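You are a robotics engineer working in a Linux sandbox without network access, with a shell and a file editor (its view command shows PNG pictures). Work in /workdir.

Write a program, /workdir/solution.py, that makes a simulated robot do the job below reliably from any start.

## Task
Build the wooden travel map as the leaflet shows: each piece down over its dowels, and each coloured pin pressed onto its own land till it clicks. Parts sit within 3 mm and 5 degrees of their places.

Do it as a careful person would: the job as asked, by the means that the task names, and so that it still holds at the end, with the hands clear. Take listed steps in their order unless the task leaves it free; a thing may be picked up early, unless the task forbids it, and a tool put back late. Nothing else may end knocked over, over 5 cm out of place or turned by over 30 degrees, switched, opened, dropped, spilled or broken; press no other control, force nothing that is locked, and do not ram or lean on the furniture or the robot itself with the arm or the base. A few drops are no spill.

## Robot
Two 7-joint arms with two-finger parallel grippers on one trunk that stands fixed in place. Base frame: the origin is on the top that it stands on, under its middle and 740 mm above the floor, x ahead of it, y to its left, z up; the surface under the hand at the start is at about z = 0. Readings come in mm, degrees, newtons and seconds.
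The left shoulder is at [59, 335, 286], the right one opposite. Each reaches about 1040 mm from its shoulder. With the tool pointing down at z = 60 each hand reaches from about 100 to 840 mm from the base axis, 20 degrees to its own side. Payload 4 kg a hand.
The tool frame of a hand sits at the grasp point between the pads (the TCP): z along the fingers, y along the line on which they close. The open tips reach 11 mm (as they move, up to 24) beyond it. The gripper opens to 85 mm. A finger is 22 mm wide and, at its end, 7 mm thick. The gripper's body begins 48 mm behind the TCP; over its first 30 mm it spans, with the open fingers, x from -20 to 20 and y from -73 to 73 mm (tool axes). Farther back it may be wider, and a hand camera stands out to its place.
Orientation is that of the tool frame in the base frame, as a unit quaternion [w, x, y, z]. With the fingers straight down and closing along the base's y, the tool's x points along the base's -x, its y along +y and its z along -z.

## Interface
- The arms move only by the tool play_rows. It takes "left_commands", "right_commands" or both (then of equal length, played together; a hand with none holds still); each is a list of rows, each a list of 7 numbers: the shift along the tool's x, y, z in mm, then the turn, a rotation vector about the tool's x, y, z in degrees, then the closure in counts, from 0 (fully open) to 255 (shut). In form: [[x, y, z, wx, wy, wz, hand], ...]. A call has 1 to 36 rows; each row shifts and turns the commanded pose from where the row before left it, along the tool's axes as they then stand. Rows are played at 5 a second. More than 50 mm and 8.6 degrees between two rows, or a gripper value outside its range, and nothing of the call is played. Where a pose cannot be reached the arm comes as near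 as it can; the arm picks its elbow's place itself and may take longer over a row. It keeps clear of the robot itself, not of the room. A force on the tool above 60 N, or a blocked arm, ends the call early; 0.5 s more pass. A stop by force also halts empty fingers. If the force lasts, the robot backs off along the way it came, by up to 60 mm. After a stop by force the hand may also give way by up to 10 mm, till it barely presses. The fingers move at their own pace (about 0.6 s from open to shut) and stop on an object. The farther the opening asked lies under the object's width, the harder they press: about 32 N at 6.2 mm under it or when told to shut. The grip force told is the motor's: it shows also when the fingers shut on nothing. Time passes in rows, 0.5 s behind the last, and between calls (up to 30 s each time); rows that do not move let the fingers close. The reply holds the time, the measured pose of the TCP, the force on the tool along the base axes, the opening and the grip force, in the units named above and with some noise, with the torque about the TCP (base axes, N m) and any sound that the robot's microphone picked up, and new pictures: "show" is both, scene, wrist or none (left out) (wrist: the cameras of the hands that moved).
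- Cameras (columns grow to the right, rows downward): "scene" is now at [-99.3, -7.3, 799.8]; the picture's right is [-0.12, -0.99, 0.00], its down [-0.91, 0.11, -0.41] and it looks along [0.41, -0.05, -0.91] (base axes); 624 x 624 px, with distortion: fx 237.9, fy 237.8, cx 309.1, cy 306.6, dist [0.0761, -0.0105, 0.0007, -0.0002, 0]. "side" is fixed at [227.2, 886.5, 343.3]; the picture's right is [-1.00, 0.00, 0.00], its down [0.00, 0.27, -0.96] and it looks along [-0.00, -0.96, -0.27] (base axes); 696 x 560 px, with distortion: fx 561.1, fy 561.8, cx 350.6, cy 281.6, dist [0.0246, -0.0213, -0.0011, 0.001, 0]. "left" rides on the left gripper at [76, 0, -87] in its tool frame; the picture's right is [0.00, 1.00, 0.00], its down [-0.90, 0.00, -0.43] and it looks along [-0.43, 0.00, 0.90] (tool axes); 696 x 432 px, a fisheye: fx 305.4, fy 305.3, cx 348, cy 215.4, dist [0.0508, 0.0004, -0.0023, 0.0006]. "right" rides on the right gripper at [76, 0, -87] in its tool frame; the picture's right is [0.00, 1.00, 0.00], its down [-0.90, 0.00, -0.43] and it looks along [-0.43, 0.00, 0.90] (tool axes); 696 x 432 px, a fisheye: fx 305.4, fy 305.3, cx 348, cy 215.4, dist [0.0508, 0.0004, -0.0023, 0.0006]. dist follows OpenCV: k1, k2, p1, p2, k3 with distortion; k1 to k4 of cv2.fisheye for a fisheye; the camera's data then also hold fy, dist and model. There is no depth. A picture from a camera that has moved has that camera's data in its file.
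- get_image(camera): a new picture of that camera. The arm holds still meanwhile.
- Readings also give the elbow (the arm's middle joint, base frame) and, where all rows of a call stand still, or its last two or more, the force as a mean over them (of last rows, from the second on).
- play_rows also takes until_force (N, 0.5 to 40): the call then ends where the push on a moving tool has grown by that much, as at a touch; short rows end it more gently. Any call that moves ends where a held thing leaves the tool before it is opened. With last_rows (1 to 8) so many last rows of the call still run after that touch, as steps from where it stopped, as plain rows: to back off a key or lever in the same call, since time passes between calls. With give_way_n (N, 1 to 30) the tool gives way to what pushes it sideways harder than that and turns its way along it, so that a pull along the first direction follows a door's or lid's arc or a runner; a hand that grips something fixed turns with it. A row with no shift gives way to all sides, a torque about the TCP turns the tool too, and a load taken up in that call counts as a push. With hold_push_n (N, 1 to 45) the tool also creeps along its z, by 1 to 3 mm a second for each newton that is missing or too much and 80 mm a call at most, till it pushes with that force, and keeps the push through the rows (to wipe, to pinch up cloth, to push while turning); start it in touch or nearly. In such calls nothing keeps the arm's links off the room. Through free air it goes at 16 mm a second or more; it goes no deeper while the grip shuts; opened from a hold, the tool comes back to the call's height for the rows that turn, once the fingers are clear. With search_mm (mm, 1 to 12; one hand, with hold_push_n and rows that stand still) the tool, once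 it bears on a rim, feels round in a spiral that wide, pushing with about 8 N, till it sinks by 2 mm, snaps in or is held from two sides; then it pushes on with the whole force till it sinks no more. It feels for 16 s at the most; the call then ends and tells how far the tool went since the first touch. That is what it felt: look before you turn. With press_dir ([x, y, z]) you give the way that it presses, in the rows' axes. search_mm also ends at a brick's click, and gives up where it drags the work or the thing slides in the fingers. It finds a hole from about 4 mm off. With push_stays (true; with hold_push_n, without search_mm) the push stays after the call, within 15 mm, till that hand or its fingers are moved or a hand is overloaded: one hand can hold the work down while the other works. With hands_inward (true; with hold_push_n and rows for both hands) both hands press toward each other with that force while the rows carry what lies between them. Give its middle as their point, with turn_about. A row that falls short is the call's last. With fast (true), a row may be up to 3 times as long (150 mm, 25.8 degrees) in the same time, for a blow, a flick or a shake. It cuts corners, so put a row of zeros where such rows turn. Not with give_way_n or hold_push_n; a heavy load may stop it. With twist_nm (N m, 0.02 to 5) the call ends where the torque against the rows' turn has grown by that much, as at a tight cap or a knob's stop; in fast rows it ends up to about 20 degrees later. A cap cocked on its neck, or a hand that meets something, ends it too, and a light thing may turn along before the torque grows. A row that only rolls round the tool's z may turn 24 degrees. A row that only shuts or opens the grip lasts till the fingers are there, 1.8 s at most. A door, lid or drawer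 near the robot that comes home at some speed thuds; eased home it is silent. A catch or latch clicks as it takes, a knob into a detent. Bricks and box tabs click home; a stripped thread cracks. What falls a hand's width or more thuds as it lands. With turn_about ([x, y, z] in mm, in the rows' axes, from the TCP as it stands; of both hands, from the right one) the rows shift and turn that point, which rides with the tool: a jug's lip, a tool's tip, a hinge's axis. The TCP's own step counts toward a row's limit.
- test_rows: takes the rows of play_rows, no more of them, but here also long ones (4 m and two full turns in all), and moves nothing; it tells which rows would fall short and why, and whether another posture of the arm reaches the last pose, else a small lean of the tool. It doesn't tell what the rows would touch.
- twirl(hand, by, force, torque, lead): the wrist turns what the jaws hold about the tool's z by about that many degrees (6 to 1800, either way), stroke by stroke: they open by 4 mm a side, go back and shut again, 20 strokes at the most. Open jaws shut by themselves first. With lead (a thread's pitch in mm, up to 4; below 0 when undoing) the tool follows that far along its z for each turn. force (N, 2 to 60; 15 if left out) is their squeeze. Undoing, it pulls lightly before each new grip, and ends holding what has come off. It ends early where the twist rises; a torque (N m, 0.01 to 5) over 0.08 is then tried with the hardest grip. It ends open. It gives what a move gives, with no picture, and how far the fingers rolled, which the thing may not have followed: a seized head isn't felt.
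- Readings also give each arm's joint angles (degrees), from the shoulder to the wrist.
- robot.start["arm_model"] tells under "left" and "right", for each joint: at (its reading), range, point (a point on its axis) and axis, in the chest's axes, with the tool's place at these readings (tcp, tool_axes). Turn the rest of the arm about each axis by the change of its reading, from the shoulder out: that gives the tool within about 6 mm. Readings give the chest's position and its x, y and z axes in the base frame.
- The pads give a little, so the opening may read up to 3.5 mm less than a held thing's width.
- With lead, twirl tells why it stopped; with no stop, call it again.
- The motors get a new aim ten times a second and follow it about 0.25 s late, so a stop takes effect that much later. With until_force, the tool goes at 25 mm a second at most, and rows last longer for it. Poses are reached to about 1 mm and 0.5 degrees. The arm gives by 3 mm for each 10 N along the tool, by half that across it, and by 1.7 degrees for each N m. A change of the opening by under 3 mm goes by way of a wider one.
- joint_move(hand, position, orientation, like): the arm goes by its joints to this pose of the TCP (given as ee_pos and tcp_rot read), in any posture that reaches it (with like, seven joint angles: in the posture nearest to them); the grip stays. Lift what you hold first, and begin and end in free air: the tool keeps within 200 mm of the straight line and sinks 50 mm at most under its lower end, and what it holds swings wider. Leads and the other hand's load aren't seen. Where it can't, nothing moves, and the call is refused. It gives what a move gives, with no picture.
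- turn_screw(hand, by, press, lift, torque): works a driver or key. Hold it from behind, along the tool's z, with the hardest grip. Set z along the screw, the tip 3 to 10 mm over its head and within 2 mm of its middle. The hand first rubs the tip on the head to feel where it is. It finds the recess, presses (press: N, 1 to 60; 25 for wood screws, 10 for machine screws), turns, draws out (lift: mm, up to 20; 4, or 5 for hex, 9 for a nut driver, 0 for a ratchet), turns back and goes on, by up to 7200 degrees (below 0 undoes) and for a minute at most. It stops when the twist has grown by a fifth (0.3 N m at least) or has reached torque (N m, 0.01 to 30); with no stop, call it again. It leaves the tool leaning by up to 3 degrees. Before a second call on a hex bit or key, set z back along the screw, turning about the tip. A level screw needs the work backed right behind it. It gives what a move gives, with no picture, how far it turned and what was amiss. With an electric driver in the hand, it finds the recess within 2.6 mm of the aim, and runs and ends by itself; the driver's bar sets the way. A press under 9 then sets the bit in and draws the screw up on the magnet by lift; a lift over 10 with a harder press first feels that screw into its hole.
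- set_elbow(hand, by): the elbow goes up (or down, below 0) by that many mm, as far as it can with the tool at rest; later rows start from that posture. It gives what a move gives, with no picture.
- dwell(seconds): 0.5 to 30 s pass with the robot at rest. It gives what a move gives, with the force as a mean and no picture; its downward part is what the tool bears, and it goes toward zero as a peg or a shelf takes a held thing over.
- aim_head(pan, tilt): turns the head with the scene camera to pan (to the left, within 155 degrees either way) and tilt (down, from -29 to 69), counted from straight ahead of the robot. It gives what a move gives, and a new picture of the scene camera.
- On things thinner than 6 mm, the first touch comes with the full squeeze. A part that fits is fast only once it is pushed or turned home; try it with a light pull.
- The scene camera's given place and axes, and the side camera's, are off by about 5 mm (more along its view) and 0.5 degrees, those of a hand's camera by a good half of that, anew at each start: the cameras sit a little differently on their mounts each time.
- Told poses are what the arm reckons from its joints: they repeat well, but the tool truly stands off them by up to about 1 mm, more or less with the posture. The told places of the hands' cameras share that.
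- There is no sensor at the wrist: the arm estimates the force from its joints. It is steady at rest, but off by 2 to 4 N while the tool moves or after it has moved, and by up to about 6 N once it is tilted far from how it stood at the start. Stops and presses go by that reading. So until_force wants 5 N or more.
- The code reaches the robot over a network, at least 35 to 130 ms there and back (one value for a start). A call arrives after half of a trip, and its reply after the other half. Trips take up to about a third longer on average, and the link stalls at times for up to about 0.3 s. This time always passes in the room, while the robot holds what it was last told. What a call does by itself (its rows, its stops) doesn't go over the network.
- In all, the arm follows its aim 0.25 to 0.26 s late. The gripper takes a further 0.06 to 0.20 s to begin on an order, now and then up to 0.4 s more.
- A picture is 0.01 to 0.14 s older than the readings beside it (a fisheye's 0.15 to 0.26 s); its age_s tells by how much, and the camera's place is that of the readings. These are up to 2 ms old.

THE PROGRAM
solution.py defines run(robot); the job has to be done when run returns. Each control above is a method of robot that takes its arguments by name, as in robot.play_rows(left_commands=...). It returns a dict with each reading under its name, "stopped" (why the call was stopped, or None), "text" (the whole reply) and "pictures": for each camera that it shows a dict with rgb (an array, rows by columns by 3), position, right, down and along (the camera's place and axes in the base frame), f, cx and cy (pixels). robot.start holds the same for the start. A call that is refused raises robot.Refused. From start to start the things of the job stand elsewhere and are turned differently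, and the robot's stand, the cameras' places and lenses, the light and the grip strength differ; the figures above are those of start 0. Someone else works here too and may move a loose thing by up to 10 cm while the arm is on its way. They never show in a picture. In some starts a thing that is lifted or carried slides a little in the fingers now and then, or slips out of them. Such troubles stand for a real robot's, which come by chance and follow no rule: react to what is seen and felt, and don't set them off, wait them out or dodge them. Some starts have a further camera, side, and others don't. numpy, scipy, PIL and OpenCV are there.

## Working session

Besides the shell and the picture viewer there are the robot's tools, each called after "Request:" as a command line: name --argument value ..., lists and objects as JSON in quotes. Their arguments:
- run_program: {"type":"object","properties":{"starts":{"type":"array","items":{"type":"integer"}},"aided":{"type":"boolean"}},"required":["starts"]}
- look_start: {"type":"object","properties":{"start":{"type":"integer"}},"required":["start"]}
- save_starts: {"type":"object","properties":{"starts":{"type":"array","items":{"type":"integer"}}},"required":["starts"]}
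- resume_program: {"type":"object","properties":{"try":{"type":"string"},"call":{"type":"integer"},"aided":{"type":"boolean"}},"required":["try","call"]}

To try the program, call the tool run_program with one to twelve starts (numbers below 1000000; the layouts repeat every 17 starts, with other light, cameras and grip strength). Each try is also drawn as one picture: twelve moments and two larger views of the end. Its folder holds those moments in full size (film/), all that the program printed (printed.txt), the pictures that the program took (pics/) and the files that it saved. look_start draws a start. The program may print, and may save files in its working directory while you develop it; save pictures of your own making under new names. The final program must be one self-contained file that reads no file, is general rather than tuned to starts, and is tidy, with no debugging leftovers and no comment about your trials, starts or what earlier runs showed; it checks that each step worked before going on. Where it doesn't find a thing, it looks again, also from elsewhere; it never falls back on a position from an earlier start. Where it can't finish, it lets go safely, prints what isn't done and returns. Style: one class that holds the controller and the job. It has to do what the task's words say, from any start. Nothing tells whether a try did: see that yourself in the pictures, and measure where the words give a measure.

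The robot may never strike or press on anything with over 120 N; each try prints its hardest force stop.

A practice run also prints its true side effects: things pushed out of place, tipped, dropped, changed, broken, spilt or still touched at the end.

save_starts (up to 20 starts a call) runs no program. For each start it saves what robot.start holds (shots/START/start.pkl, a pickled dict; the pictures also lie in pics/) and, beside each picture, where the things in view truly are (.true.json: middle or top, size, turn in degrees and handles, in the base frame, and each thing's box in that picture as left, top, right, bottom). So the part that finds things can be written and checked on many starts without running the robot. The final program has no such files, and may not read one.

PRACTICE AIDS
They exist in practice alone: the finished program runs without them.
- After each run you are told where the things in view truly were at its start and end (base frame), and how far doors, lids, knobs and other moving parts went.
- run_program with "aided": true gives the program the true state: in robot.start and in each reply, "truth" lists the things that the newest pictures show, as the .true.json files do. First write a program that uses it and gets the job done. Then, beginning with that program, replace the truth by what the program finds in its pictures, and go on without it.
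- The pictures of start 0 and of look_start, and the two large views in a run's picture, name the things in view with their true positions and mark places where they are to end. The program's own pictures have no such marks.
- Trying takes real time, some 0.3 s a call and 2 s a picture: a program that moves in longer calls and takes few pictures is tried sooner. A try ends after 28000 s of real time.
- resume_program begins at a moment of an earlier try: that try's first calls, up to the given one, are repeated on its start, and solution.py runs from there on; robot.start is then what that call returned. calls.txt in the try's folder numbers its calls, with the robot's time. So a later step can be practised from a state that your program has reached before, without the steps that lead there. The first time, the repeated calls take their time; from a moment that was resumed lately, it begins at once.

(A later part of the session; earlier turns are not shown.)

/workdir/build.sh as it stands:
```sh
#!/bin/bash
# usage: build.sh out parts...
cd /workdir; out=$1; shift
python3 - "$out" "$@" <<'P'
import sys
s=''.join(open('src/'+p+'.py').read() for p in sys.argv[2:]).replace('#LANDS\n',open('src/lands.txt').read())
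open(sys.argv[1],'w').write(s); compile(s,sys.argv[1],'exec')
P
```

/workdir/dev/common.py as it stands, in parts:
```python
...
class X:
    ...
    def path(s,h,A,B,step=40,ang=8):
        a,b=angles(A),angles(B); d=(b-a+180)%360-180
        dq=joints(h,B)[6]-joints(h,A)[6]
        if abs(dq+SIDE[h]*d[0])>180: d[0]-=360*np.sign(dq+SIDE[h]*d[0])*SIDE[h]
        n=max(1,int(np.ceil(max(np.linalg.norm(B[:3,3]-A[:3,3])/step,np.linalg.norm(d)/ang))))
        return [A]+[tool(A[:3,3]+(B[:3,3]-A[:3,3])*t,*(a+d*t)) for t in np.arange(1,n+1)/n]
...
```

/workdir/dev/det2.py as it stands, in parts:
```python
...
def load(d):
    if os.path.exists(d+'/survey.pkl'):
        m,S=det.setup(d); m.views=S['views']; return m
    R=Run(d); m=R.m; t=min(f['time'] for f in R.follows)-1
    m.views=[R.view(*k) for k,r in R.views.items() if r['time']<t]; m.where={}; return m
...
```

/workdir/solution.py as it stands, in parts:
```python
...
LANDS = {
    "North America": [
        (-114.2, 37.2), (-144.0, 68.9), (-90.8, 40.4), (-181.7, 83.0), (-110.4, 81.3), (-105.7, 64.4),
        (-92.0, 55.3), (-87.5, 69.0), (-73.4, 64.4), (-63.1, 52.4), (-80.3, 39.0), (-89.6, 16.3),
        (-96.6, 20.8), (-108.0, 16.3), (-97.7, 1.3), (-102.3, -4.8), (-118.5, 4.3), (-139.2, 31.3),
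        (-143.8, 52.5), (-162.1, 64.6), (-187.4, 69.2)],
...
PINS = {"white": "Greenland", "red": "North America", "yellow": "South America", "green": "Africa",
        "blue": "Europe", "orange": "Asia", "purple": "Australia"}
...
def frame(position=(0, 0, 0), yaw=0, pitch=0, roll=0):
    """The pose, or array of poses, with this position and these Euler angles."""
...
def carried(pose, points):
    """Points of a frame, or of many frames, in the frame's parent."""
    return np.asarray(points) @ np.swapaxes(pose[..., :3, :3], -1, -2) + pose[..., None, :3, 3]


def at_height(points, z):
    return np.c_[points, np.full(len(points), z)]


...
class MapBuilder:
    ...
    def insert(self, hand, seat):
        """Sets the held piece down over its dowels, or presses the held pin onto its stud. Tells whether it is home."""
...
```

Request:
run_program --starts '[222,223,224,226,227,228,229,231,233,235,236,237]'

```text
start 222: the program ran to its end; ended at 699 s after 368 calls; force stops 0; side effects: none; picture: runs/026_start222/film.png
truly, at the start (base frame, mm): map board middle [427.0, -5.0, 12.0], turned -90.0 degrees; north america piece middle [217.0, -296.0, 15.0], turned -139.0 degrees; south america piece middle [348.0, -278.0, 15.0], turned 178.0 degrees; greenland piece middle [427.0, -383.0, 15.0], turned 142.0 degrees; europe piece middle [143.0, 234.0, 15.0], turned -75.0 degrees; africa piece middle [182.0, 444.0, 15.0], turned 47.0 degrees; asia piece middle [426.0, 399.0, 15.0], turned 0.0 degrees; australia piece middle [669.0, -416.0, 15.0], turned 58.0 degrees; compass rose middle [558.0, -346.0, 11.0], turned -46.0 degrees; red map pin middle [579.0, 61.0, 14.0], turned 176.0 degrees; yellow map pin middle [161.0, 164.0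, 14.0], turned 143.0 degrees; white map pin middle [444.0, 253.0, 14.0], turned -39.0 degrees; blue map pin middle [145.0, -133.0, 14.0], turned -34.0 degrees; green map pin middle [218.0, 214.0, 14.0], turned 45.0 degrees; orange map pin middle [192.0, -186.0, 14.0], turned 20.0 degrees; purple map pin middle [162.0, -43.0, 14.0], turned 92.0 degrees
truly, at the end (base frame, mm): map board middle [427.0, -5.0, 12.0], turned -90.0 degrees; north america piece middle [467.0, 120.0, 30.0], turned -90.0 degrees; south america piece middle [370.0, 59.0, 30.0], turned -90.0 degrees; greenland piece middle [511.0, 41.0, 30.0], turned -90.0 degrees; europe piece middle [484.0, -32.0, 30.0], turned -90.0 degrees; africa piece middle [404.0, -27.0, 30.0], turned -90.0 degrees; asia piece middle [468.0, -120.0, 30.0], turned -90.0 degrees; australia piece middle [367.0, -160.0, 30.0], turned -90.0 degrees; compass rose middle [374.0, 140.0, 26.0], turned -90.0 degrees; red map pin middle [466.0, 109.0, 50.0], turned 174.0 degrees; yellow map pin middle [385.0, 56.0, 50.0], turned 140.0 degrees; white map pin middle [511.0, 39.0, 50.0], turned -41.0 degrees; blue map pin middle [485.0, -39.0, 50.0], turned -35.0 degrees; green map pin middle [418.0, -33.0, 50.0], turned 44.0 degrees; orange map pin middle [473.0, -118.0, 50.0], turned 20.0 degrees; purple map pin middle [367.0, -160.0, 50.0], turned 94.0 degrees
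The map is built.

start 223: the program ran to its end; ended at 698 s after 364 calls; force stops 0; side effects: none; picture: runs/026_start223/film.png
truly, at the start (base frame, mm): map board middle [413.0, 8.0, 12.0], turned -88.0 degrees; north america piece middle [76.0, -205.0, 15.0], turned -98.0 degrees; south america piece middle [349.0, -251.0, 15.0], turned -92.0 degrees; greenland piece middle [333.0, -347.0, 15.0], turned 52.0 degrees; europe piece middle [296.0, 316.0, 15.0], turned 168.0 degrees; africa piece middle [214.0, 427.0, 15.0], turned 50.0 degrees; asia piece middle [493.0, 351.0, 15.0], turned 62.0 degrees; australia piece middle [526.0, -418.0, 15.0], turned -164.0 degrees; compass rose middle [466.0, -314.0, 11.0], turned -130.0 degrees; red map pin middle [571.0, -21.0, 14.0], turned -58.0 degrees; yellow map pin middle [132.0, 13.0, 14.0], turned -140.0 degrees; white map pin middle [192.0, -10.0, 14.0], turned -136.0 degrees; blue map pin middle [108.0, 112.0, 14.0], turned 172.0 degrees; green map pin middle [113.0, -46.0, 14.0], turned 153.0 degrees; orange map pin middle [191.0, -52.0, 14.0], turned -73.0 degrees; purple map pin middle [415.0, -490.0, 14.0], turned -42.0 degrees
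truly, at the end (base frame, mm): map board middle [413.0, 8.0, 12.0], turned -88.0 degrees; north america piece middle [447.0, 135.0, 30.0], turned -88.0 degrees; south america piece middle [354.0, 70.0, 30.0], turned -88.0 degrees; greenland piece middle [495.0, 59.0, 30.0], turned -89.0 degrees; europe piece middle [471.0, -16.0, 30.0], turned -88.0 degrees; africa piece middle [390.0, -15.0, 30.0], turned -87.0 degrees; asia piece middle [456.0, -104.0, 30.0], turned -88.0 degrees; australia piece middle [359.0, -149.0, 30.0], turned -88.0 degrees; compass rose middle [354.0, 150.0, 26.0], turned -88.0 degrees; red map pin middle [446.0, 124.0, 50.0], turned -62.0 degrees; yellow map pin middle [368.0, 67.0, 50.0], turned -140.0 degrees; white map pin middle [495.0, 56.0, 50.0], turned -139.0 degrees; blue map pin middle [472.0, -22.0, 50.0], turned 170.0 degrees; green map pin middle [404.0, -20.0, 50.0], turned 161.0 degrees; orange map pin middle [461.0, -103.0, 50.0], turned -76.0 degrees; purple map pin middle [359.0, -149.0, 50.0], turned -39.0 degrees
The map is built.

start 224: the program ran to its end; ended at 727 s after 367 calls; force stops 0; side effects: none; picture: runs/026_start224/film.png
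truly, at the start (base frame, mm): map board middle [419.0, -26.0, 12.0], turned -89.0 degrees; north america piece middle [207.0, -363.0, 15.0], turned 2.0 degrees; south america piece middle [438.0, -326.0, 15.0], turned -132.0 degrees; greenland piece middle [303.0, -520.0, 15.0], turned 20.0 degrees; europe piece middle [144.0, 26.0, 15.0], turned -54.0 degrees; africa piece middle [213.0, 348.0, 15.0], turned 88.0 degrees; asia piece middle [535.0, 310.0, 15.0], turned 72.0 degrees; australia piece middle [501.0, -516.0, 15.0], turned -172.0 degrees; compass rose middle [599.0, -420.0, 11.0], turned 89.0 degrees; red map pin middle [133.0, -120.0, 14.0], turned 125.0 degrees; yellow map pin middle [307.0, -347.0, 14.0], turned -83.0 degrees; white map pin middle [263.0, -5.0, 20.0], turned 9.0 degrees; blue map pin middle [153.0, 103.0, 14.0], turned 170.0 degrees; green map pin middle [294.0, 207.0, 14.0], turned 50.0 degrees; orange map pin middle [168.0, -47.0, 14.0], turned 44.0 degrees; purple map pin middle [318.0, -300.0, 14.0], turned -32.0 degrees
truly, at the end (base frame, mm): map board middle [419.0, -27.0, 12.0], turned -89.0 degrees; north america piece middle [454.0, 99.0, 30.0], turned -89.0 degrees; south america piece middle [362.0, 37.0, 30.0], turned -89.0 degrees; greenland piece middle [501.0, 22.0, 30.0], turned -89.0 degrees; europe piece middle [477.0, -52.0, 30.0], turned -89.0 degrees; africa piece middle [396.0, -49.0, 30.0], turned -88.0 degrees; asia piece middle [462.0, -139.0, 30.0], turned -89.0 degrees; australia piece middle [363.0, -184.0, 30.0], turned -88.0 degrees; compass rose middle [363.0, 118.0, 26.0], turned -89.0 degrees; red map pin middle [453.0, 88.0, 50.0], turned 129.0 degrees; yellow map pin middle [376.0, 34.0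, 50.0], turned -85.0 degrees; white map pin middle [501.0, 20.0, 50.0], turned 9.0 degrees; blue map pin middle [478.0, -59.0, 50.0], turned 168.0 degrees; green map pin middle [410.0, -55.0, 50.0], turned 49.0 degrees; orange map pin middle [468.0, -138.0, 50.0], turned 45.0 degrees; purple map pin middle [363.0, -184.0, 50.0], turned -31.0 degrees
The map is built.

start 226: the program ran to its end; ended at 857 s after 409 calls; force stops 0; side effects: none; picture: runs/026_start226/film.png
truly, at the start (base frame, mm): map board middle [437.0, 97.0, 12.0], turned -81.0 degrees; north america piece middle [277.0, -254.0, 15.0], turned -92.0 degrees; south america piece middle [668.0, -203.0, 15.0], turned 96.0 degrees; greenland piece middle [394.0, -294.0, 15.0], turned -4.0 degrees; europe piece middle [199.0, 440.0, 15.0], turned 118.0 degrees; africa piece middle [189.0, 553.0, 15.0], turned -80.0 degrees; asia piece middle [558.0, 465.0, 15.0], turned 64.0 degrees; australia piece middle [491.0, -357.0, 15.0], turned 150.0 degrees; compass rose middle [502.0, -194.0, 11.0], turned -55.0 degrees; red map pin middle [153.0, 109.0, 14.0], turned 5.0 degrees; yellow map pin middle [144.0, -173.0, 14.0], turned -173.0 degrees; white map pin middle [155.0, 193.0, 14.0], turned 17.0 degrees; blue map pin middle [115.0, 169.0, 14.0], turned 70.0 degrees; green map pin middle [236.0, 333.0, 14.0], turned -20.0 degrees; orange map pin middle [169.0, 59.0, 14.0], turned -131.0 degrees; purple map pin middle [134.0, 1.0, 14.0], turned 116.0 degrees
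truly, at the end (base frame, mm): map board middle [437.0, 97.0, 12.0], turned -81.0 degrees; north america piece middle [455.0, 227.0, 30.0], turned -81.0 degrees; south america piece middle [372.0, 152.0, 30.0], turned -80.0 degrees; greenland piece middle [512.0, 157.0, 30.0], turned -81.0 degrees; europe piece middle [498.0, 80.0, 30.0], turned -81.0 degrees; africa piece middle [416.0, 73.0, 30.0], turned -81.0 degrees; asia piece middle [495.0, -10.0, 30.0], turned -81.0 degrees; australia piece middle [402.0, -65.0, 30.0], turned -81.0 degrees; compass rose middle [362.0, 232.0, 26.0], turned -81.0 degrees; red map pin middle [456.0, 216.0, 50.0], turned 4.0 degrees; yellow map pin middle [387.0, 151.0, 50.0], turned -169.0 degrees; white map pin middle [513.0, 154.0, 50.0], turned 17.0 degrees; blue map pin middle [499.0, 73.0, 50.0], turned 70.0 degrees; green map pin middle [430.0, 69.0, 50.0], turned -37.0 degrees; orange map pin middle [500.0, -8.0, 50.0], turned -135.0 degrees; purple map pin middle [402.0, -65.0, 50.0], turned 114.0 degrees
The map is built.

start 227: the program ran to its end; ended at 700 s after 361 calls; force stops 0; side effects: none; picture: runs/026_start227/film.png
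truly, at the start (base frame, mm): map board middle [390.0, 60.0, 12.0], turned -82.0 degrees; north america piece middle [32.0, -148.0, 15.0], turned -32.0 degrees; south america piece middle [244.0, -242.0, 15.0], turned -143.0 degrees; greenland piece middle [480.0, -388.0, 15.0], turned -152.0 degrees; europe piece middle [117.0, 235.0, 15.0], turned -80.0 degrees; africa piece middle [221.0, 457.0, 15.0], turned -1.0 degrees; asia piece middle [453.0, 363.0, 15.0], turned -19.0 degrees; australia piece middle [237.0, -372.0, 15.0], turned -95.0 degrees; compass rose middle [612.0, -204.0, 11.0], turned -77.0 degrees; red map pin middle [13.0, 239.0, 14.0], turned 28.0 degrees; yellow map pin middle [144.0, 64.0, 14.0], turned 74.0 degrees; white map pin middle [145.0, -32.0, 14.0], turned 115.0 degrees; blue map pin middle [192.0, 295.0, 14.0], turned -8.0 degrees; green map pin middle [78.0, 101.0, 14.0], turned 136.0 degrees; orange map pin middle [302.0, 322.0, 14.0], turned -154.0 degrees; purple map pin middle [144.0, 9.0, 14.0], turned 111.0 degrees
truly, at the end (base frame, mm): map board middle [390.0, 60.0, 12.0], turned -82.0 degrees; north america piece middle [412.0, 189.0, 30.0], turned -82.0 degrees; south america piece middle [326.0, 116.0, 30.0], turned -82.0 degrees; greenland piece middle [467.0, 118.0, 30.0], turned -83.0 degrees; europe piece middle [450.0, 42.0, 30.0], turned -82.0 degrees; africa piece middle [369.0, 35.0, 30.0], turned -82.0 degrees; asia piece middle [445.0, -48.0, 30.0], turned -82.0 degrees; australia piece middle [350.0, -101.0, 30.0], turned -82.0 degrees; compass rose middle [317.0, 196.0, 26.0], turned -82.0 degrees; red map pin middle [413.0, 177.0, 50.0], turned 22.0 degrees; yellow map pin middle [340.0, 114.0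, 50.0], turned 75.0 degrees; white map pin middle [467.0, 116.0, 50.0], turned 119.0 degrees; blue map pin middle [452.0, 35.0, 50.0], turned -8.0 degrees; green map pin middle [383.0, 30.0, 50.0], turned 133.0 degrees; orange map pin middle [450.0, -46.0, 50.0], turned -151.0 degrees; purple map pin middle [350.0, -101.0, 50.0], turned 109.0 degrees
The map is built.

start 228: the program ran to its end; ended at 764 s after 379 calls; force stops 0; side effects: none; picture: runs/026_start228/film.png
truly, at the start (base frame, mm): map board middle [426.0, 116.0, 12.0], turned -87.0 degrees; north america piece middle [295.0, -235.0, 15.0], turned -161.0 degrees; south america piece middle [438.0, -260.0, 15.0], turned -71.0 degrees; greenland piece middle [503.0, -382.0, 15.0], turned 168.0 degrees; europe piece middle [172.0, 136.0, 15.0], turned -144.0 degrees; africa piece middle [320.0, 411.0, 15.0], turned 46.0 degrees; asia piece middle [583.0, 456.0, 15.0], turned 21.0 degrees; australia piece middle [459.0, -147.0, 15.0], turned 91.0 degrees; compass rose middle [619.0, -204.0, 11.0], turned -75.0 degrees; red map pin middle [100.0, 4.0, 14.0], turned -63.0 degrees; yellow map pin middle [203.0, -39.0, 14.0], turned 17.0 degrees; white map pin middle [141.0, 296.0, 14.0], turned -83.0 degrees; blue map pin middle [181.0, 60.0, 14.0], turned -132.0 degrees; green map pin middle [182.0, 458.0, 14.0], turned -8.0 degrees; orange map pin middle [163.0, 216.0, 14.0], turned 143.0 degrees; purple map pin middle [244.0, -141.0, 14.0], turned -6.0 degrees
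truly, at the end (base frame, mm): map board middle [427.0, 116.0, 12.0], turned -87.0 degrees; north america piece middle [458.0, 243.0, 30.0], turned -87.0 degrees; south america piece middle [366.0, 176.0, 30.0], turned -88.0 degrees; greenland piece middle [508.0, 167.0, 30.0], turned -87.0 degrees; europe piece middle [486.0, 92.0, 30.0], turned -87.0 degrees; africa piece middle [404.0, 92.0, 30.0], turned -87.0 degrees; asia piece middle [473.0, 4.0, 30.0], turned -87.0 degrees; australia piece middle [375.0, -42.0, 30.0], turned -88.0 degrees; compass rose middle [366.0, 258.0, 26.0], turned -87.0 degrees; red map pin middle [457.0, 231.0, 50.0], turned -65.0 degrees; yellow map pin middle [381.0, 174.0, 50.0], turned 16.0 degrees; white map pin middle [508.0, 164.0, 50.0], turned -94.0 degrees; blue map pin middle [487.0, 85.0, 50.0], turned -137.0 degrees; green map pin middle [418.0, 87.0, 50.0], turned -5.0 degrees; orange map pin middle [478.0, 5.0, 50.0], turned 146.0 degrees; purple map pin middle [375.0, -42.0, 50.0], turned -4.0 degrees
The map is built.

start 229: the program ran to its end; ended at 692 s after 357 calls; force stops 0; side effects: none; picture: runs/026_start229/film.png
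truly, at the start (base frame, mm): map board middle [432.0, 88.0, 12.0], turned -92.0 degrees; north america piece middle [176.0, -211.0, 15.0], turned -65.0 degrees; south america piece middle [156.0, -1.0, 15.0], turned 125.0 degrees; greenland piece middle [417.0, -248.0, 15.0], turned 40.0 degrees; europe piece middle [224.0, 384.0, 15.0], turned 6.0 degrees; africa piece middle [166.0, 488.0, 15.0], turned -117.0 degrees; asia piece middle [372.0, 529.0, 15.0], turned 48.0 degrees; australia piece middle [333.0, -366.0, 15.0], turned 13.0 degrees; compass rose middle [521.0, -216.0, 11.0], turned 20.0 degrees; red map pin middle [397.0, 362.0, 14.0], turned 104.0 degrees; yellow map pin middle [147.0, 104.0, 14.0], turned 58.0 degrees; white map pin middle [114.0, 174.0, 14.0], turned -111.0 degrees; blue map pin middle [264.0, -98.0, 14.0], turned 170.0 degrees; green map pin middle [193.0, 176.0, 14.0], turned -125.0 degrees; orange map pin middle [314.0, 325.0, 14.0], turned 37.0 degrees; purple map pin middle [276.0, -139.0, 14.0], turned -166.0 degrees
truly, at the end (base frame, mm): map board middle [432.0, 88.0, 12.0], turned -92.0 degrees; north america piece middle [474.0, 213.0, 30.0], turned -91.0 degrees; south america piece middle [378.0, 154.0, 30.0], turned -91.0 degrees; greenland piece middle [516.0, 132.0, 30.0], turned -91.0 degrees; europe piece middle [489.0, 60.0, 30.0], turned -92.0 degrees; africa piece middle [408.0, 68.0, 30.0], turned -91.0 degrees; asia piece middle [469.0, -26.0, 30.0], turned -92.0 degrees; australia piece middle [368.0, -65.0, 30.0], turned -92.0 degrees; compass rose middle [383.0, 234.0, 26.0], turned -92.0 degrees; red map pin middle [472.0, 201.0, 50.0], turned 99.0 degrees; yellow map pin middle [392.0, 151.0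, 50.0], turned 54.0 degrees; white map pin middle [516.0, 130.0, 50.0], turned -116.0 degrees; blue map pin middle [490.0, 53.0, 50.0], turned 169.0 degrees; green map pin middle [421.0, 61.0, 50.0], turned -126.0 degrees; orange map pin middle [474.0, -25.0, 50.0], turned 34.0 degrees; purple map pin middle [368.0, -65.0, 50.0], turned -168.0 degrees
The map is built.

start 231: the program ran to its end; ended at 746 s after 364 calls; force stops 0; side effects: none; picture: runs/026_start231/film.png
truly, at the start (base frame, mm): map board middle [425.0, 0.0, 12.0], turned -90.0 degrees; north america piece middle [189.0, -283.0, 15.0], turned 2.0 degrees; south america piece middle [456.0, -496.0, 15.0], turned 50.0 degrees; greenland piece middle [325.0, -357.0, 15.0], turned -75.0 degrees; europe piece middle [136.0, 62.0, 15.0], turned 66.0 degrees; africa piece middle [177.0, 423.0, 15.0], turned -180.0 degrees; asia piece middle [473.0, 407.0, 15.0], turned 65.0 degrees; australia piece middle [375.0, -272.0, 15.0], turned -105.0 degrees; compass rose middle [496.0, -328.0, 11.0], turned -175.0 degrees; red map pin middle [255.0, -146.0, 20.0], turned 86.0 degrees; yellow map pin middle [218.0, 91.0, 9.0], turned 96.0 degrees; white map pin middle [282.0, 150.0, 9.0], turned 76.0 degrees; blue map pin middle [298.0, 245.0, 14.0], turned -139.0 degrees; green map pin middle [343.0, 289.0, 14.0], turned 33.0 degrees; orange map pin middle [147.0, -93.0, 14.0], turned -54.0 degrees; purple map pin middle [242.0, -194.0, 14.0], turned 13.0 degrees
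truly, at the end (base frame, mm): map board middle [425.0, 0.0, 12.0], turned -90.0 degrees; north america piece middle [464.0, 125.0, 30.0], turned -90.0 degrees; south america piece middle [369.0, 65.0, 30.0], turned -91.0 degrees; greenland piece middle [509.0, 48.0, 30.0], turned -90.0 degrees; europe piece middle [483.0, -27.0, 30.0], turned -90.0 degrees; africa piece middle [402.0, -21.0, 30.0], turned -90.0 degrees; asia piece middle [465.0, -114.0, 30.0], turned -90.0 degrees; australia piece middle [366.0, -155.0, 30.0], turned -90.0 degrees; compass rose middle [371.0, 145.0, 26.0], turned -90.0 degrees; red map pin middle [462.0, 113.0, 50.0], turned 90.0 degrees; yellow map pin middle [384.0, 61.0, 50.0], turned 94.0 degrees; white map pin middle [509.0, 45.0, 50.0], turned -24.0 degrees; blue map pin middle [484.0, -34.0, 50.0], turned -136.0 degrees; green map pin middle [415.0, -27.0, 50.0], turned 29.0 degrees; orange map pin middle [470.0, -113.0, 50.0], turned -55.0 degrees; purple map pin middle [366.0, -155.0, 50.0], turned 17.0 degrees
The map is built.

start 233: the program ran to its end; ended at 809 s after 407 calls; force stops 0; side effects: none; picture: runs/026_start233/film.png
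truly, at the start (base frame, mm): map board middle [406.0, 103.0, 12.0], turned -90.0 degrees; north america piece middle [383.0, -239.0, 15.0], turned 26.0 degrees; south america piece middle [245.0, -401.0, 15.0], turned -126.0 degrees; greenland piece middle [133.0, -211.0, 15.0], turned -152.0 degrees; europe piece middle [225.0, 243.0, 15.0], turned -87.0 degrees; africa piece middle [127.0, 464.0, 15.0], turned -45.0 degrees; asia piece middle [482.0, 400.0, 15.0], turned -178.0 degrees; australia piece middle [352.0, -361.0, 15.0], turned 81.0 degrees; compass rose middle [603.0, -360.0, 11.0], turned -160.0 degrees; red map pin middle [267.0, -178.0, 14.0], turned 78.0 degrees; yellow map pin middle [82.0, 34.0, 14.0], turned -21.0 degrees; white map pin middle [109.0, 184.0, 14.0], turned 114.0 degrees; blue map pin middle [279.0, -242.0, 14.0], turned 66.0 degrees; green map pin middle [207.0, 310.0, 14.0], turned -141.0 degrees; orange map pin middle [250.0, 116.0, 14.0], turned -81.0 degrees; purple map pin middle [454.0, -385.0, 14.0], turned -173.0 degrees
truly, at the end (base frame, mm): map board middle [406.0, 103.0, 12.0], turned -90.0 degrees; north america piece middle [445.0, 227.0, 30.0], turned -90.0 degrees; south america piece middle [349.0, 167.0, 30.0], turned -91.0 degrees; greenland piece middle [489.0, 149.0, 30.0], turned -90.0 degrees; europe piece middle [464.0, 76.0, 30.0], turned -90.0 degrees; africa piece middle [382.0, 82.0, 30.0], turned -90.0 degrees; asia piece middle [445.0, -11.0, 30.0], turned -90.0 degrees; australia piece middle [345.0, -52.0, 30.0], turned -90.0 degrees; compass rose middle [354.0, 249.0, 26.0], turned -90.0 degrees; red map pin middle [444.0, 216.0, 50.0], turned 79.0 degrees; yellow map pin middle [363.0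, 164.0, 50.0], turned -48.0 degrees; white map pin middle [489.0, 147.0, 50.0], turned 111.0 degrees; blue map pin middle [465.0, 69.0, 50.0], turned 138.0 degrees; green map pin middle [395.0, 76.0, 50.0], turned -142.0 degrees; orange map pin middle [450.0, -10.0, 50.0], turned -84.0 degrees; purple map pin middle [345.0, -52.0, 50.0], turned -175.0 degrees
The map is built.

start 235: the program ran to its end; ended at 710 s after 377 calls; force stops 0; side effects: none; picture: runs/026_start235/film.png
truly, at the start (base frame, mm): map board middle [376.0, 151.0, 12.0], turned -90.0 degrees; north america piece middle [57.0, -183.0, 15.0], turned -97.0 degrees; south america piece middle [551.0, -261.0, 15.0], turned -6.0 degrees; greenland piece middle [455.0, -370.0, 15.0], turned 68.0 degrees; europe piece middle [167.0, 417.0, 15.0], turned -76.0 degrees; africa piece middle [321.0, 537.0, 15.0], turned 21.0 degrees; asia piece middle [499.0, 562.0, 15.0], turned -113.0 degrees; australia piece middle [184.0, -191.0, 15.0], turned -178.0 degrees; compass rose middle [396.0, -108.0, 11.0], turned -69.0 degrees; red map pin middle [306.0, -113.0, 14.0], turned 116.0 degrees; yellow map pin middle [89.0, 222.0, 14.0], turned 44.0 degrees; white map pin middle [83.0, 8.0, 14.0], turned 4.0 degrees; blue map pin middle [129.0, 138.0, 14.0], turned -124.0 degrees; green map pin middle [453.0, 388.0, 14.0], turned 40.0 degrees; orange map pin middle [409.0, 390.0, 14.0], turned -42.0 degrees; purple map pin middle [227.0, -116.0, 14.0], turned -42.0 degrees
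truly, at the end (base frame, mm): map board middle [376.0, 151.0, 12.0], turned -90.0 degrees; north america piece middle [415.0, 277.0, 30.0], turned -90.0 degrees; south america piece middle [319.0, 216.0, 30.0], turned -91.0 degrees; greenland piece middle [460.0, 199.0, 30.0], turned -91.0 degrees; europe piece middle [433.0, 125.0, 30.0], turned -90.0 degrees; africa piece middle [352.0, 129.0, 30.0], turned -90.0 degrees; asia piece middle [416.0, 38.0, 30.0], turned -90.0 degrees; australia piece middle [315.0, -4.0, 30.0], turned -89.0 degrees; compass rose middle [324.0, 296.0, 26.0], turned -91.0 degrees; red map pin middle [414.0, 265.0, 50.0], turned 121.0 degrees; yellow map pin middle [333.0, 212.0, 50.0], turned 46.0 degrees; white map pin middle [460.0, 197.0, 50.0], turned 34.0 degrees; blue map pin middle [434.0, 118.0, 50.0], turned -128.0 degrees; green map pin middle [366.0, 123.0, 50.0], turned 42.0 degrees; orange map pin middle [421.0, 39.0, 50.0], turned -40.0 degrees; purple map pin middle [315.0, -4.0, 50.0], turned -43.0 degrees
The map is built.

start 236: the program ran to its end; ended at 953 s after 473 calls; force stops 0; side effects: none; picture: runs/026_start236/film.png
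truly, at the start (base frame, mm): map board middle [424.0, -101.0, 12.0], turned -91.0 degrees; north america piece middle [260.0, -456.0, 15.0], turned -59.0 degrees; south america piece middle [427.0, -417.0, 15.0], turned -77.0 degrees; greenland piece middle [374.0, -512.0, 15.0], turned 102.0 degrees; europe piece middle [144.0, -110.0, 15.0], turned 124.0 degrees; africa piece middle [307.0, 245.0, 15.0], turned 9.0 degrees; asia piece middle [545.0, 201.0, 15.0], turned -81.0 degrees; australia piece middle [591.0, -560.0, 15.0], turned 40.0 degrees; compass rose middle [556.0, -465.0, 11.0], turned -37.0 degrees; red map pin middle [165.0, 128.0, 14.0], turned 79.0 degrees; yellow map pin middle [176.0, -261.0, 14.0], turned -16.0 degrees; white map pin middle [415.0, 134.0, 14.0], turned -64.0 degrees; blue map pin middle [162.0, -4.0, 14.0], turned -169.0 degrees; green map pin middle [210.0, 218.0, 14.0], turned 100.0 degrees; orange map pin middle [172.0, 77.0, 14.0], turned 21.0 degrees; purple map pin middle [245.0, -315.0, 14.0], turned 89.0 degrees
truly, at the end (base frame, mm): map board middle [422.0, -103.0, 12.0], turned -92.0 degrees; north america piece middle [465.0, 22.0, 30.0], turned -92.0 degrees; south america piece middle [368.0, -36.0, 30.0], turned -91.0 degrees; greenland piece middle [507.0, -58.0, 30.0], turned -92.0 degrees; europe piece middle [480.0, -131.0, 30.0], turned -92.0 degrees; africa piece middle [398.0, -123.0, 30.0], turned -91.0 degrees; asia piece middle [458.0, -218.0, 30.0], turned -91.0 degrees; australia piece middle [357.0, -257.0, 30.0], turned -92.0 degrees; compass rose middle [373.0, 44.0, 26.0], turned -92.0 degrees; red map pin middle [463.0, 11.0, 50.0], turned 76.0 degrees; yellow map pin middle [382.0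, -40.0, 50.0], turned -18.0 degrees; white map pin middle [506.0, -60.0, 50.0], turned -63.0 degrees; blue map pin middle [480.0, -138.0, 50.0], turned -168.0 degrees; green map pin middle [411.0, -130.0, 50.0], turned 96.0 degrees; orange map pin middle [463.0, -217.0, 50.0], turned 25.0 degrees; purple map pin middle [357.0, -257.0, 50.0], turned 88.0 degrees
The map is built.

start 237: the program ran to its end; ended at 873 s after 448 calls; force stops 0; side effects: none; picture: runs/026_start237/film.png
truly, at the start (base frame, mm): map board middle [425.0, 0.0, 12.0], turned -90.0 degrees; north america piece middle [200.0, -247.0, 15.0], turned -123.0 degrees; south america piece middle [670.0, -320.0, 15.0], turned 50.0 degrees; greenland piece middle [366.0, -349.0, 15.0], turned -160.0 degrees; europe piece middle [139.0, 217.0, 15.0], turned 72.0 degrees; africa piece middle [382.0, 494.0, 15.0], turned -63.0 degrees; asia piece middle [519.0, 293.0, 15.0], turned 9.0 degrees; australia piece middle [539.0, -344.0, 15.0], turned -32.0 degrees; compass rose middle [539.0, -252.0, 11.0], turned -85.0 degrees; red map pin middle [258.0, 172.0, 20.0], turned 175.0 degrees; yellow map pin middle [154.0, 40.0, 14.0], turned 3.0 degrees; white map pin middle [216.0, 74.0, 20.0], turned 27.0 degrees; blue map pin middle [153.0, -5.0, 14.0], turned -169.0 degrees; green map pin middle [219.0, 271.0, 14.0], turned 136.0 degrees; orange map pin middle [570.0, -34.0, 14.0], turned 85.0 degrees; purple map pin middle [108.0, 35.0, 14.0], turned -71.0 degrees
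truly, at the end (base frame, mm): map board middle [424.0, 0.0, 12.0], turned -90.0 degrees; north america piece middle [463.0, 125.0, 30.0], turned -90.0 degrees; south america piece middle [369.0, 64.0, 30.0], turned -90.0 degrees; greenland piece middle [508.0, 47.0, 30.0], turned -91.0 degrees; europe piece middle [482.0, -27.0, 30.0], turned -91.0 degrees; africa piece middle [401.0, -21.0, 30.0], turned -90.0 degrees; asia piece middle [463.0, -114.0, 30.0], turned -90.0 degrees; australia piece middle [363.0, -154.0, 30.0], turned -90.0 degrees; compass rose middle [372.0, 146.0, 26.0], turned -90.0 degrees; red map pin middle [462.0, 113.0, 50.0], turned 175.0 degrees; yellow map pin middle [383.0, 61.0, 50.0], turned 4.0 degrees; white map pin middle [508.0, 45.0, 50.0], turned 23.0 degrees; blue map pin middle [482.0, -34.0, 50.0], turned -171.0 degrees; green map pin middle [415.0, -27.0, 50.0], turned 134.0 degrees; orange map pin middle [469.0, -113.0, 50.0], turned 82.0 degrees; purple map pin middle [363.0, -154.0, 50.0], turned 154.0 degrees
The map is built.
```

```bash
cd /workdir; pkill -f "seq 1 1500"; sort -k2 -n tmp/memlog.txt | head -1; cat > tmp/measure.py <<'E'
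import sys; sys.path.insert(0,'/workdir')
from solution import *
# board x y yaw | NA SA Greenland Europe Africa Asia Australia compass (x y yaw) | red yellow white blue green orange purple (x y)
D={222:"427 -5 -90|467 120 -90 370 59 -90 511 41 -90 484 -32 -90 404 -27 -90 468 -120 -90 367 -160 -90 374 140 -90|466 109 385 56 511 39 485 -39 418 -33 473 -118 367 -160",
223:"413 8 -88|447 135 -88 354 70 -88 495 59 -89 471 -16 -88 390 -15 -87 456 -104 -88 359 -149 -88 354 150 -88|446 124 368 67 495 56 472 -22 404 -20 461 -103 359 -149",
224:"419 -27 -89|454 99 -89 362 37 -89 501 22 -89 477 -52 -89 396 -49 -88 462 -139 -89 363 -184 -88 363 118 -89|453 88 376 34 501 20 478 -59 410 -55 468 -138 363 -184",
226:"437 97 -81|455 227 -81 372 152 -80 512 157 -81 498 80 -81 416 73 -81 495 -10 -81 402 -65 -81 362 232 -81|456 216 387 151 513 154 499 73 430 69 500 -8 402 -65",
227:"390 60 -82|412 189 -82 326 116 -82 467 118 -83 450 42 -82 369 35 -82 445 -48 -82 350 -101 -82 317 196 -82|413 177 340 114 467 116 452 35 383 30 450 -46 350 -101",
228:"427 116 -87|458 243 -87 366 176 -88 508 167 -87 486 92 -87 404 92 -87 473 4 -87 375 -42 -88 366 258 -87|457 231 381 174 508 164 487 85 418 87 478 5 375 -42",
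229:"432 88 -92|474 213 -91 378 154 -91 516 132 -91 489 60 -92 408 68 -91 469 -26 -92 368 -65 -92 383 234 -92|472 201 392 151 516 130 490 53 421 61 474 -25 368 -65",
231:"425 0 -90|464 125 -90 369 65 -91 509 48 -90 483 -27 -90 402 -21 -90 465 -114 -90 366 -155 -90 371 145 -90|462 113 384 61 509 45 484 -34 415 -27 470 -113 366 -155",
233:"406 103 -90|445 227 -90 349 167 -91 489 149 -90 464 76 -90 382 82 -90 445 -11 -90 345 -52 -90 354 249 -90|444 216 363 164 489 147 465 69 395 76 450 -10 345 -52",
235:"376 151 -90|415 277 -90 319 216 -91 460 199 -91 433 125 -90 352 129 -90 416 38 -90 315 -4 -89 324 296 -91|414 265 333 212 460 197 434 118 366 123 421 39 315 -4",
236:"422 -103 -92|465 22 -92 368 -36 -91 507 -58 -92 480 -131 -92 398 -123 -91 458 -218 -91 357 -257 -92 373 44 -92|463 11 382 -40 506 -60 480 -138 411 -130 463 -217 357 -257",
237:"424 0 -90|463 125 -90 369 64 -90 508 47 -91 482 -27 -91 401 -21 -90 463 -114 -90 363 -154 -90 372 146 -90|462 113 383 61 508 45 482 -34 415 -27 469 -113 363 -154"}
L=["North America","South America","Greenland","Europe","Africa","Asia","Australia","compass rose"]; P="red yellow white blue green orange purple".split()
nom=np.array([(np.min(LANDS[n][3:],0)+np.max(LANDS[n][3:],0))/2 for n in L]+[LANDS[PINS[p]][0] for p in P])
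for s,t in D.items():
    b,l,p=[np.array(x.split(),float) for x in t.split('|')]; l=l.reshape(-1,3); xy=np.vstack([l[:,:2],p.reshape(-1,2)])
    e=np.linalg.norm(carried(np.linalg.inv(frame((*b[:2],0),b[2])),at_height(xy,0))[:,:2]-nom,axis=1)
    print(s,'pieces %.1f mm %.0f deg, pins %.1f mm'%(e[:8].max(),abs(l[:,2]-b[2]).max(),e[8:].max()))
E
python3 tmp/measure.py; head -3 runs/026_start236/calls.txt; for s in 222 223 224 226 227 228 229 231 233 235 236 237; do echo $s $(grep -ciE "left the tool" runs/026_start$s/calls.txt) $(cut -d' ' -f4- runs/026_start$s/calls.txt | sort | uniq -c | sort -rn | head -8 | cut -c1-60 | tr -s ' \n' ' '); done
```

```text
04:59:44 1326 37
222 pieces 1.9 mm 0 deg, pins 1.8 mm
223 pieces 1.1 mm 1 deg, pins 1.3 mm
224 pieces 1.9 mm 1 deg, pins 2.3 mm
226 pieces 1.4 mm 1 deg, pins 1.5 mm
227 pieces 2.2 mm 1 deg, pins 2.4 mm
228 pieces 1.8 mm 1 deg, pins 1.5 mm
229 pieces 1.9 mm 1 deg, pins 1.6 mm
231 pieces 1.3 mm 1 deg, pins 1.3 mm
233 pieces 1.7 mm 1 deg, pins 1.4 mm
235 pieces 1.3 mm 1 deg, pins 1.0 mm
236 pieces 1.4 mm 1 deg, pins 1.5 mm
237 pieces 1.7 mm 1 deg, pins 1.4 mm
1 5.2 s joint_move
2 15.9 s joint_move
3 17.1 s aim_head
222 0 284 play_rows 81 test_rows 2 joint_move 1 aim_head
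223 0 280 play_rows 81 test_rows 2 joint_move 1 aim_head
224 0 286 play_rows 78 test_rows 2 joint_move 1 aim_head
226 0 312 play_rows 94 test_rows 2 joint_move 1 aim_head
227 0 281 play_rows 77 test_rows 2 joint_move 1 aim_head
228 0 292 play_rows 84 test_rows 2 joint_move 1 aim_head
229 0 274 play_rows 80 test_rows 2 joint_move 1 aim_head
231 0 281 play_rows 79 test_rows 3 joint_move 1 aim_head
233 0 310 play_rows 93 test_rows 3 joint_move 1 aim_head
235 0 285 play_rows 86 test_rows 5 joint_move 1 aim_head
236 0 367 play_rows 103 test_rows 2 joint_move 1 aim_head
237 0 342 play_rows 102 test_rows 3 joint_move 1 aim_head
```

View /workdir/runs/026_start236/film.png

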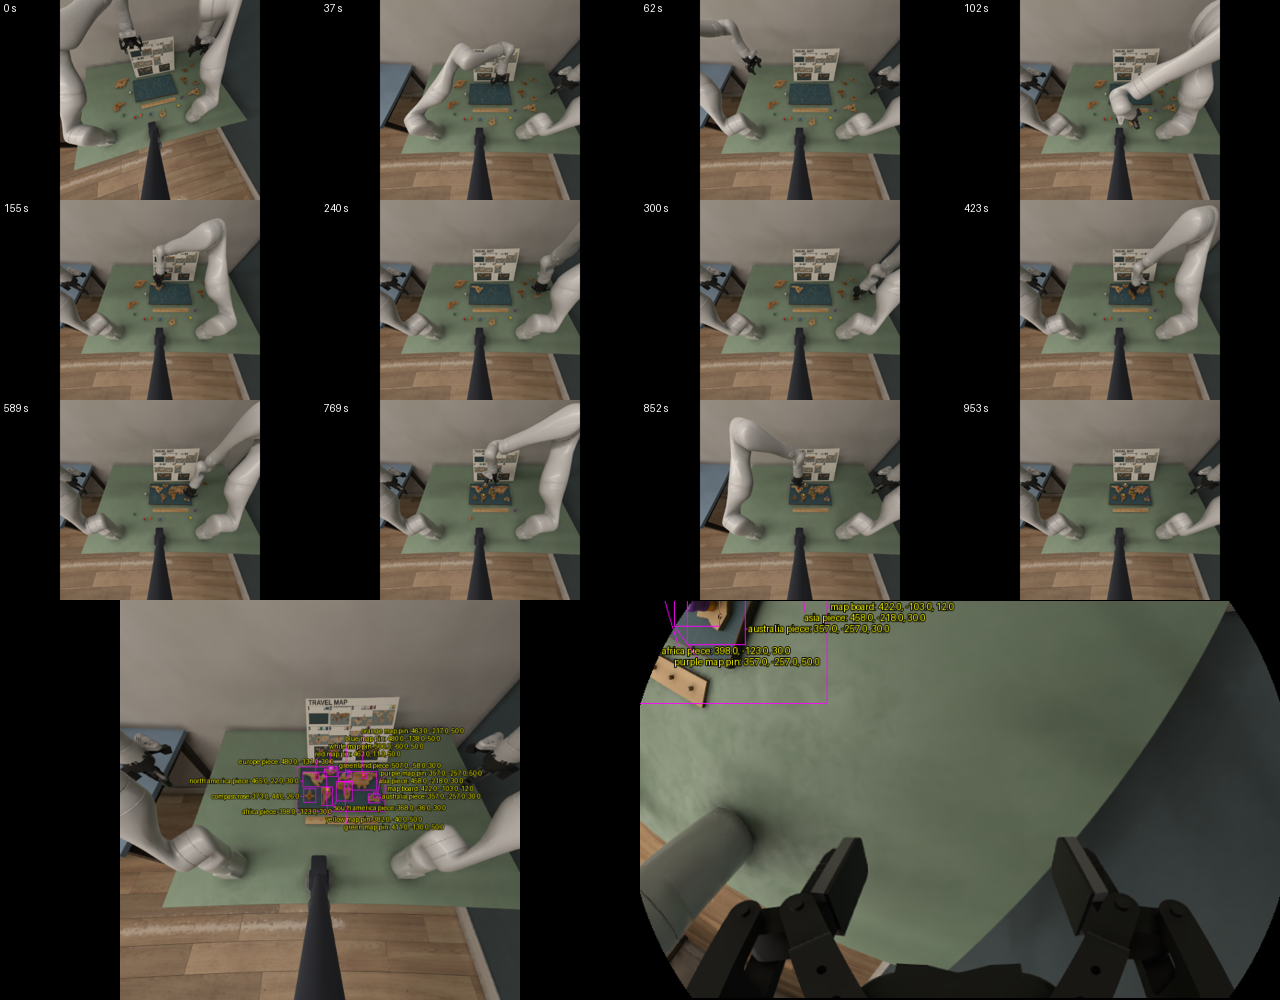

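```bash
cd /workdir; cat > tmp/events.py <<'E'
import glob, json, numpy as np, sys
for s in sys.argv[1:]:
    d=sorted(glob.glob(f'runs/*_start{s}'))[-1]; out=[]
    fs=sorted(glob.glob(d+'/pics/*_[lr]*t.json'))[2:]
    for f in fs[28:]:
        j=json.load(open(f)); p=np.array(j['position']); a=np.array(j['along']); dn=np.array(j['down'])
        z=0.90*a-0.43*dn; x=-0.43*a-0.90*dn; tcp=p-76*x+87*z
        out.append((f.split('/')[-1][:5].replace('_',''),tcp))
    print(s,len(fs),'pictures; high looks before the last four:',' '.join(n for n,t in out[:-4] if t[2]>158))
E
python3 tmp/events.py 222 223 224 226 227 228 229 231 233 235 236 237
```

```text
222 87 pictures; high looks before the last four: 339l 348l 356l 364l 372l 382l 391l 401l 403l 405l
223 84 pictures; high looks before the last four: 341r 350r 360r 369r 377r 386r 395r
224 84 pictures; high looks before the last four: 341l 351l 358l 367l 377l 386l 396l
226 101 pictures; high looks before the last four: 094l 096l 098l 111l 113l 115l 118l 148l 150l 155r 157r 388l 397l 405l 412l 422l 431l 440l
227 84 pictures; high looks before the last four: 331r 341r 350r 360r 369r 379r 388r
228 89 pictures; high looks before the last four: 092l 094l 096l 099l 357l 366l 374l 382l 390l 399l 409l
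229 84 pictures; high looks before the last four: 336l 344l 352l 359l 366l 374l 383l
231 85 pictures; high looks before the last four: 339l 348l 356l 365l 374l 383l 392l
233 97 pictures; high looks before the last four: 144l 146l 149l 320l 323l 327r 329r 331r 335l 383r 393r 402r 411r 421r 430r 439r
235 89 pictures; high looks before the last four: 081r 083r 087r 089r 352l 360l 369r 379r 388r 398r 407r
236 108 pictures; high looks before the last four: 144r 149l 151l 153l 158r 160r 163r 299r 301r 303r 305r 307r 309r 312r 451l 460l 470l 479l 488l 500r 509r
237 105 pictures; high looks before the last four: 137r 139r 142r 349l 352l 356r 394r 396r 398r 400r 402r 405r 407r 426l 435l 444l 454l 463l 472l 482l
```

```bash
cd /workdir; cat > tmp/episodes.py <<'E'
import glob, json, numpy as np, cv2, sys
ep=[(226,94),(226,111),(226,148),(228,92),(233,144),(233,320),(235,81),(236,144),(236,299),(237,137),(237,349),(237,394)]
rows=[]
for s,n in ep:
    fs=sorted(glob.glob(f'runs/026_start{s}/pics/*_[lr]*t.png')); i=[int(f.split('/')[-1][:3]) for f in fs].index(n)
    t=[]
    for f in fs[i-2:i+1]:
        im=cv2.resize(cv2.imread(f)[20:,108:588],(250,215),interpolation=cv2.INTER_AREA); cv2.putText(im,f'{s} '+f.split('/')[-1][:5],(3,14),0,.5,(0,255,255),1); t.append(im)
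    rows.append(np.hstack(t))
cv2.imwrite('tmp/m.png',np.vstack([np.hstack([a,np.full((215,10,3),255,np.uint8),b]) for a,b in zip(rows[::2],rows[1::2])]))
E
python3 tmp/episodes.py
```

```text
(no output)
```

View /workdir/tmp/m.png

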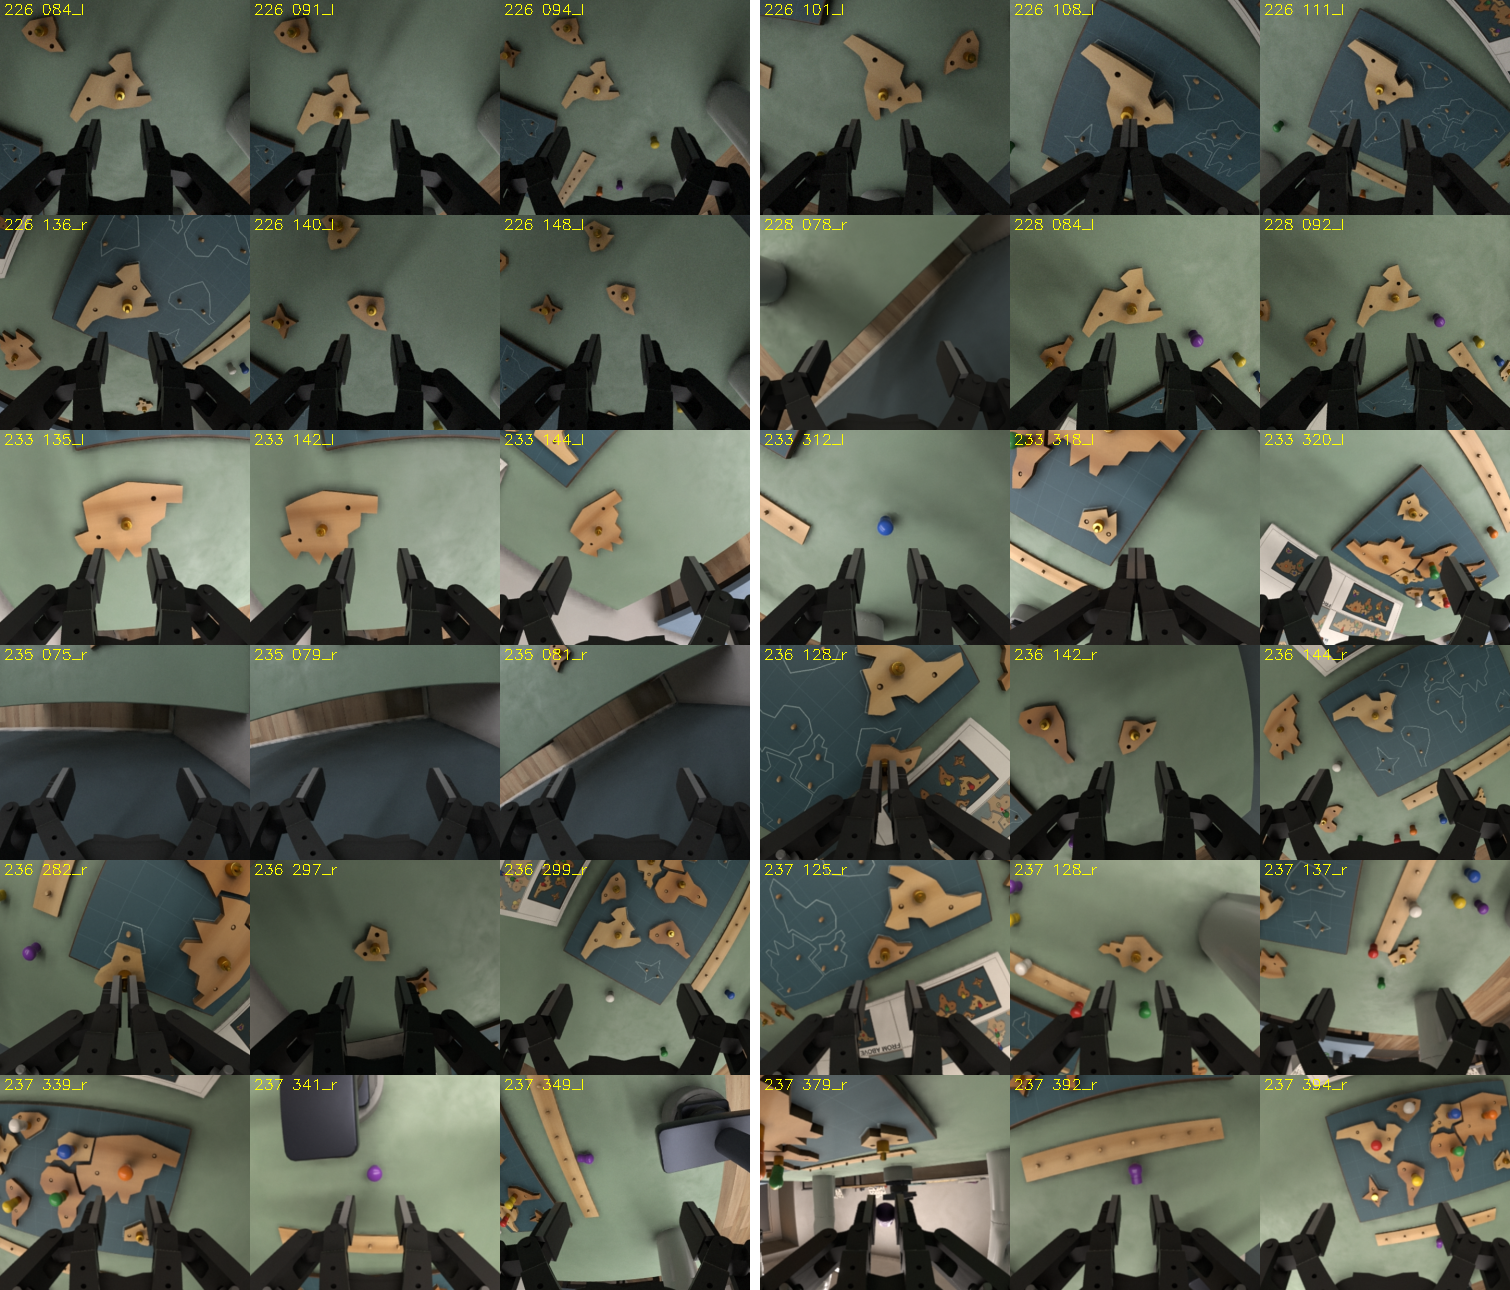

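```bash
cd /workdir; ./build.sh solution.py a_head b_motion c_parts d_job t_dev
```

```text
(no output)
```

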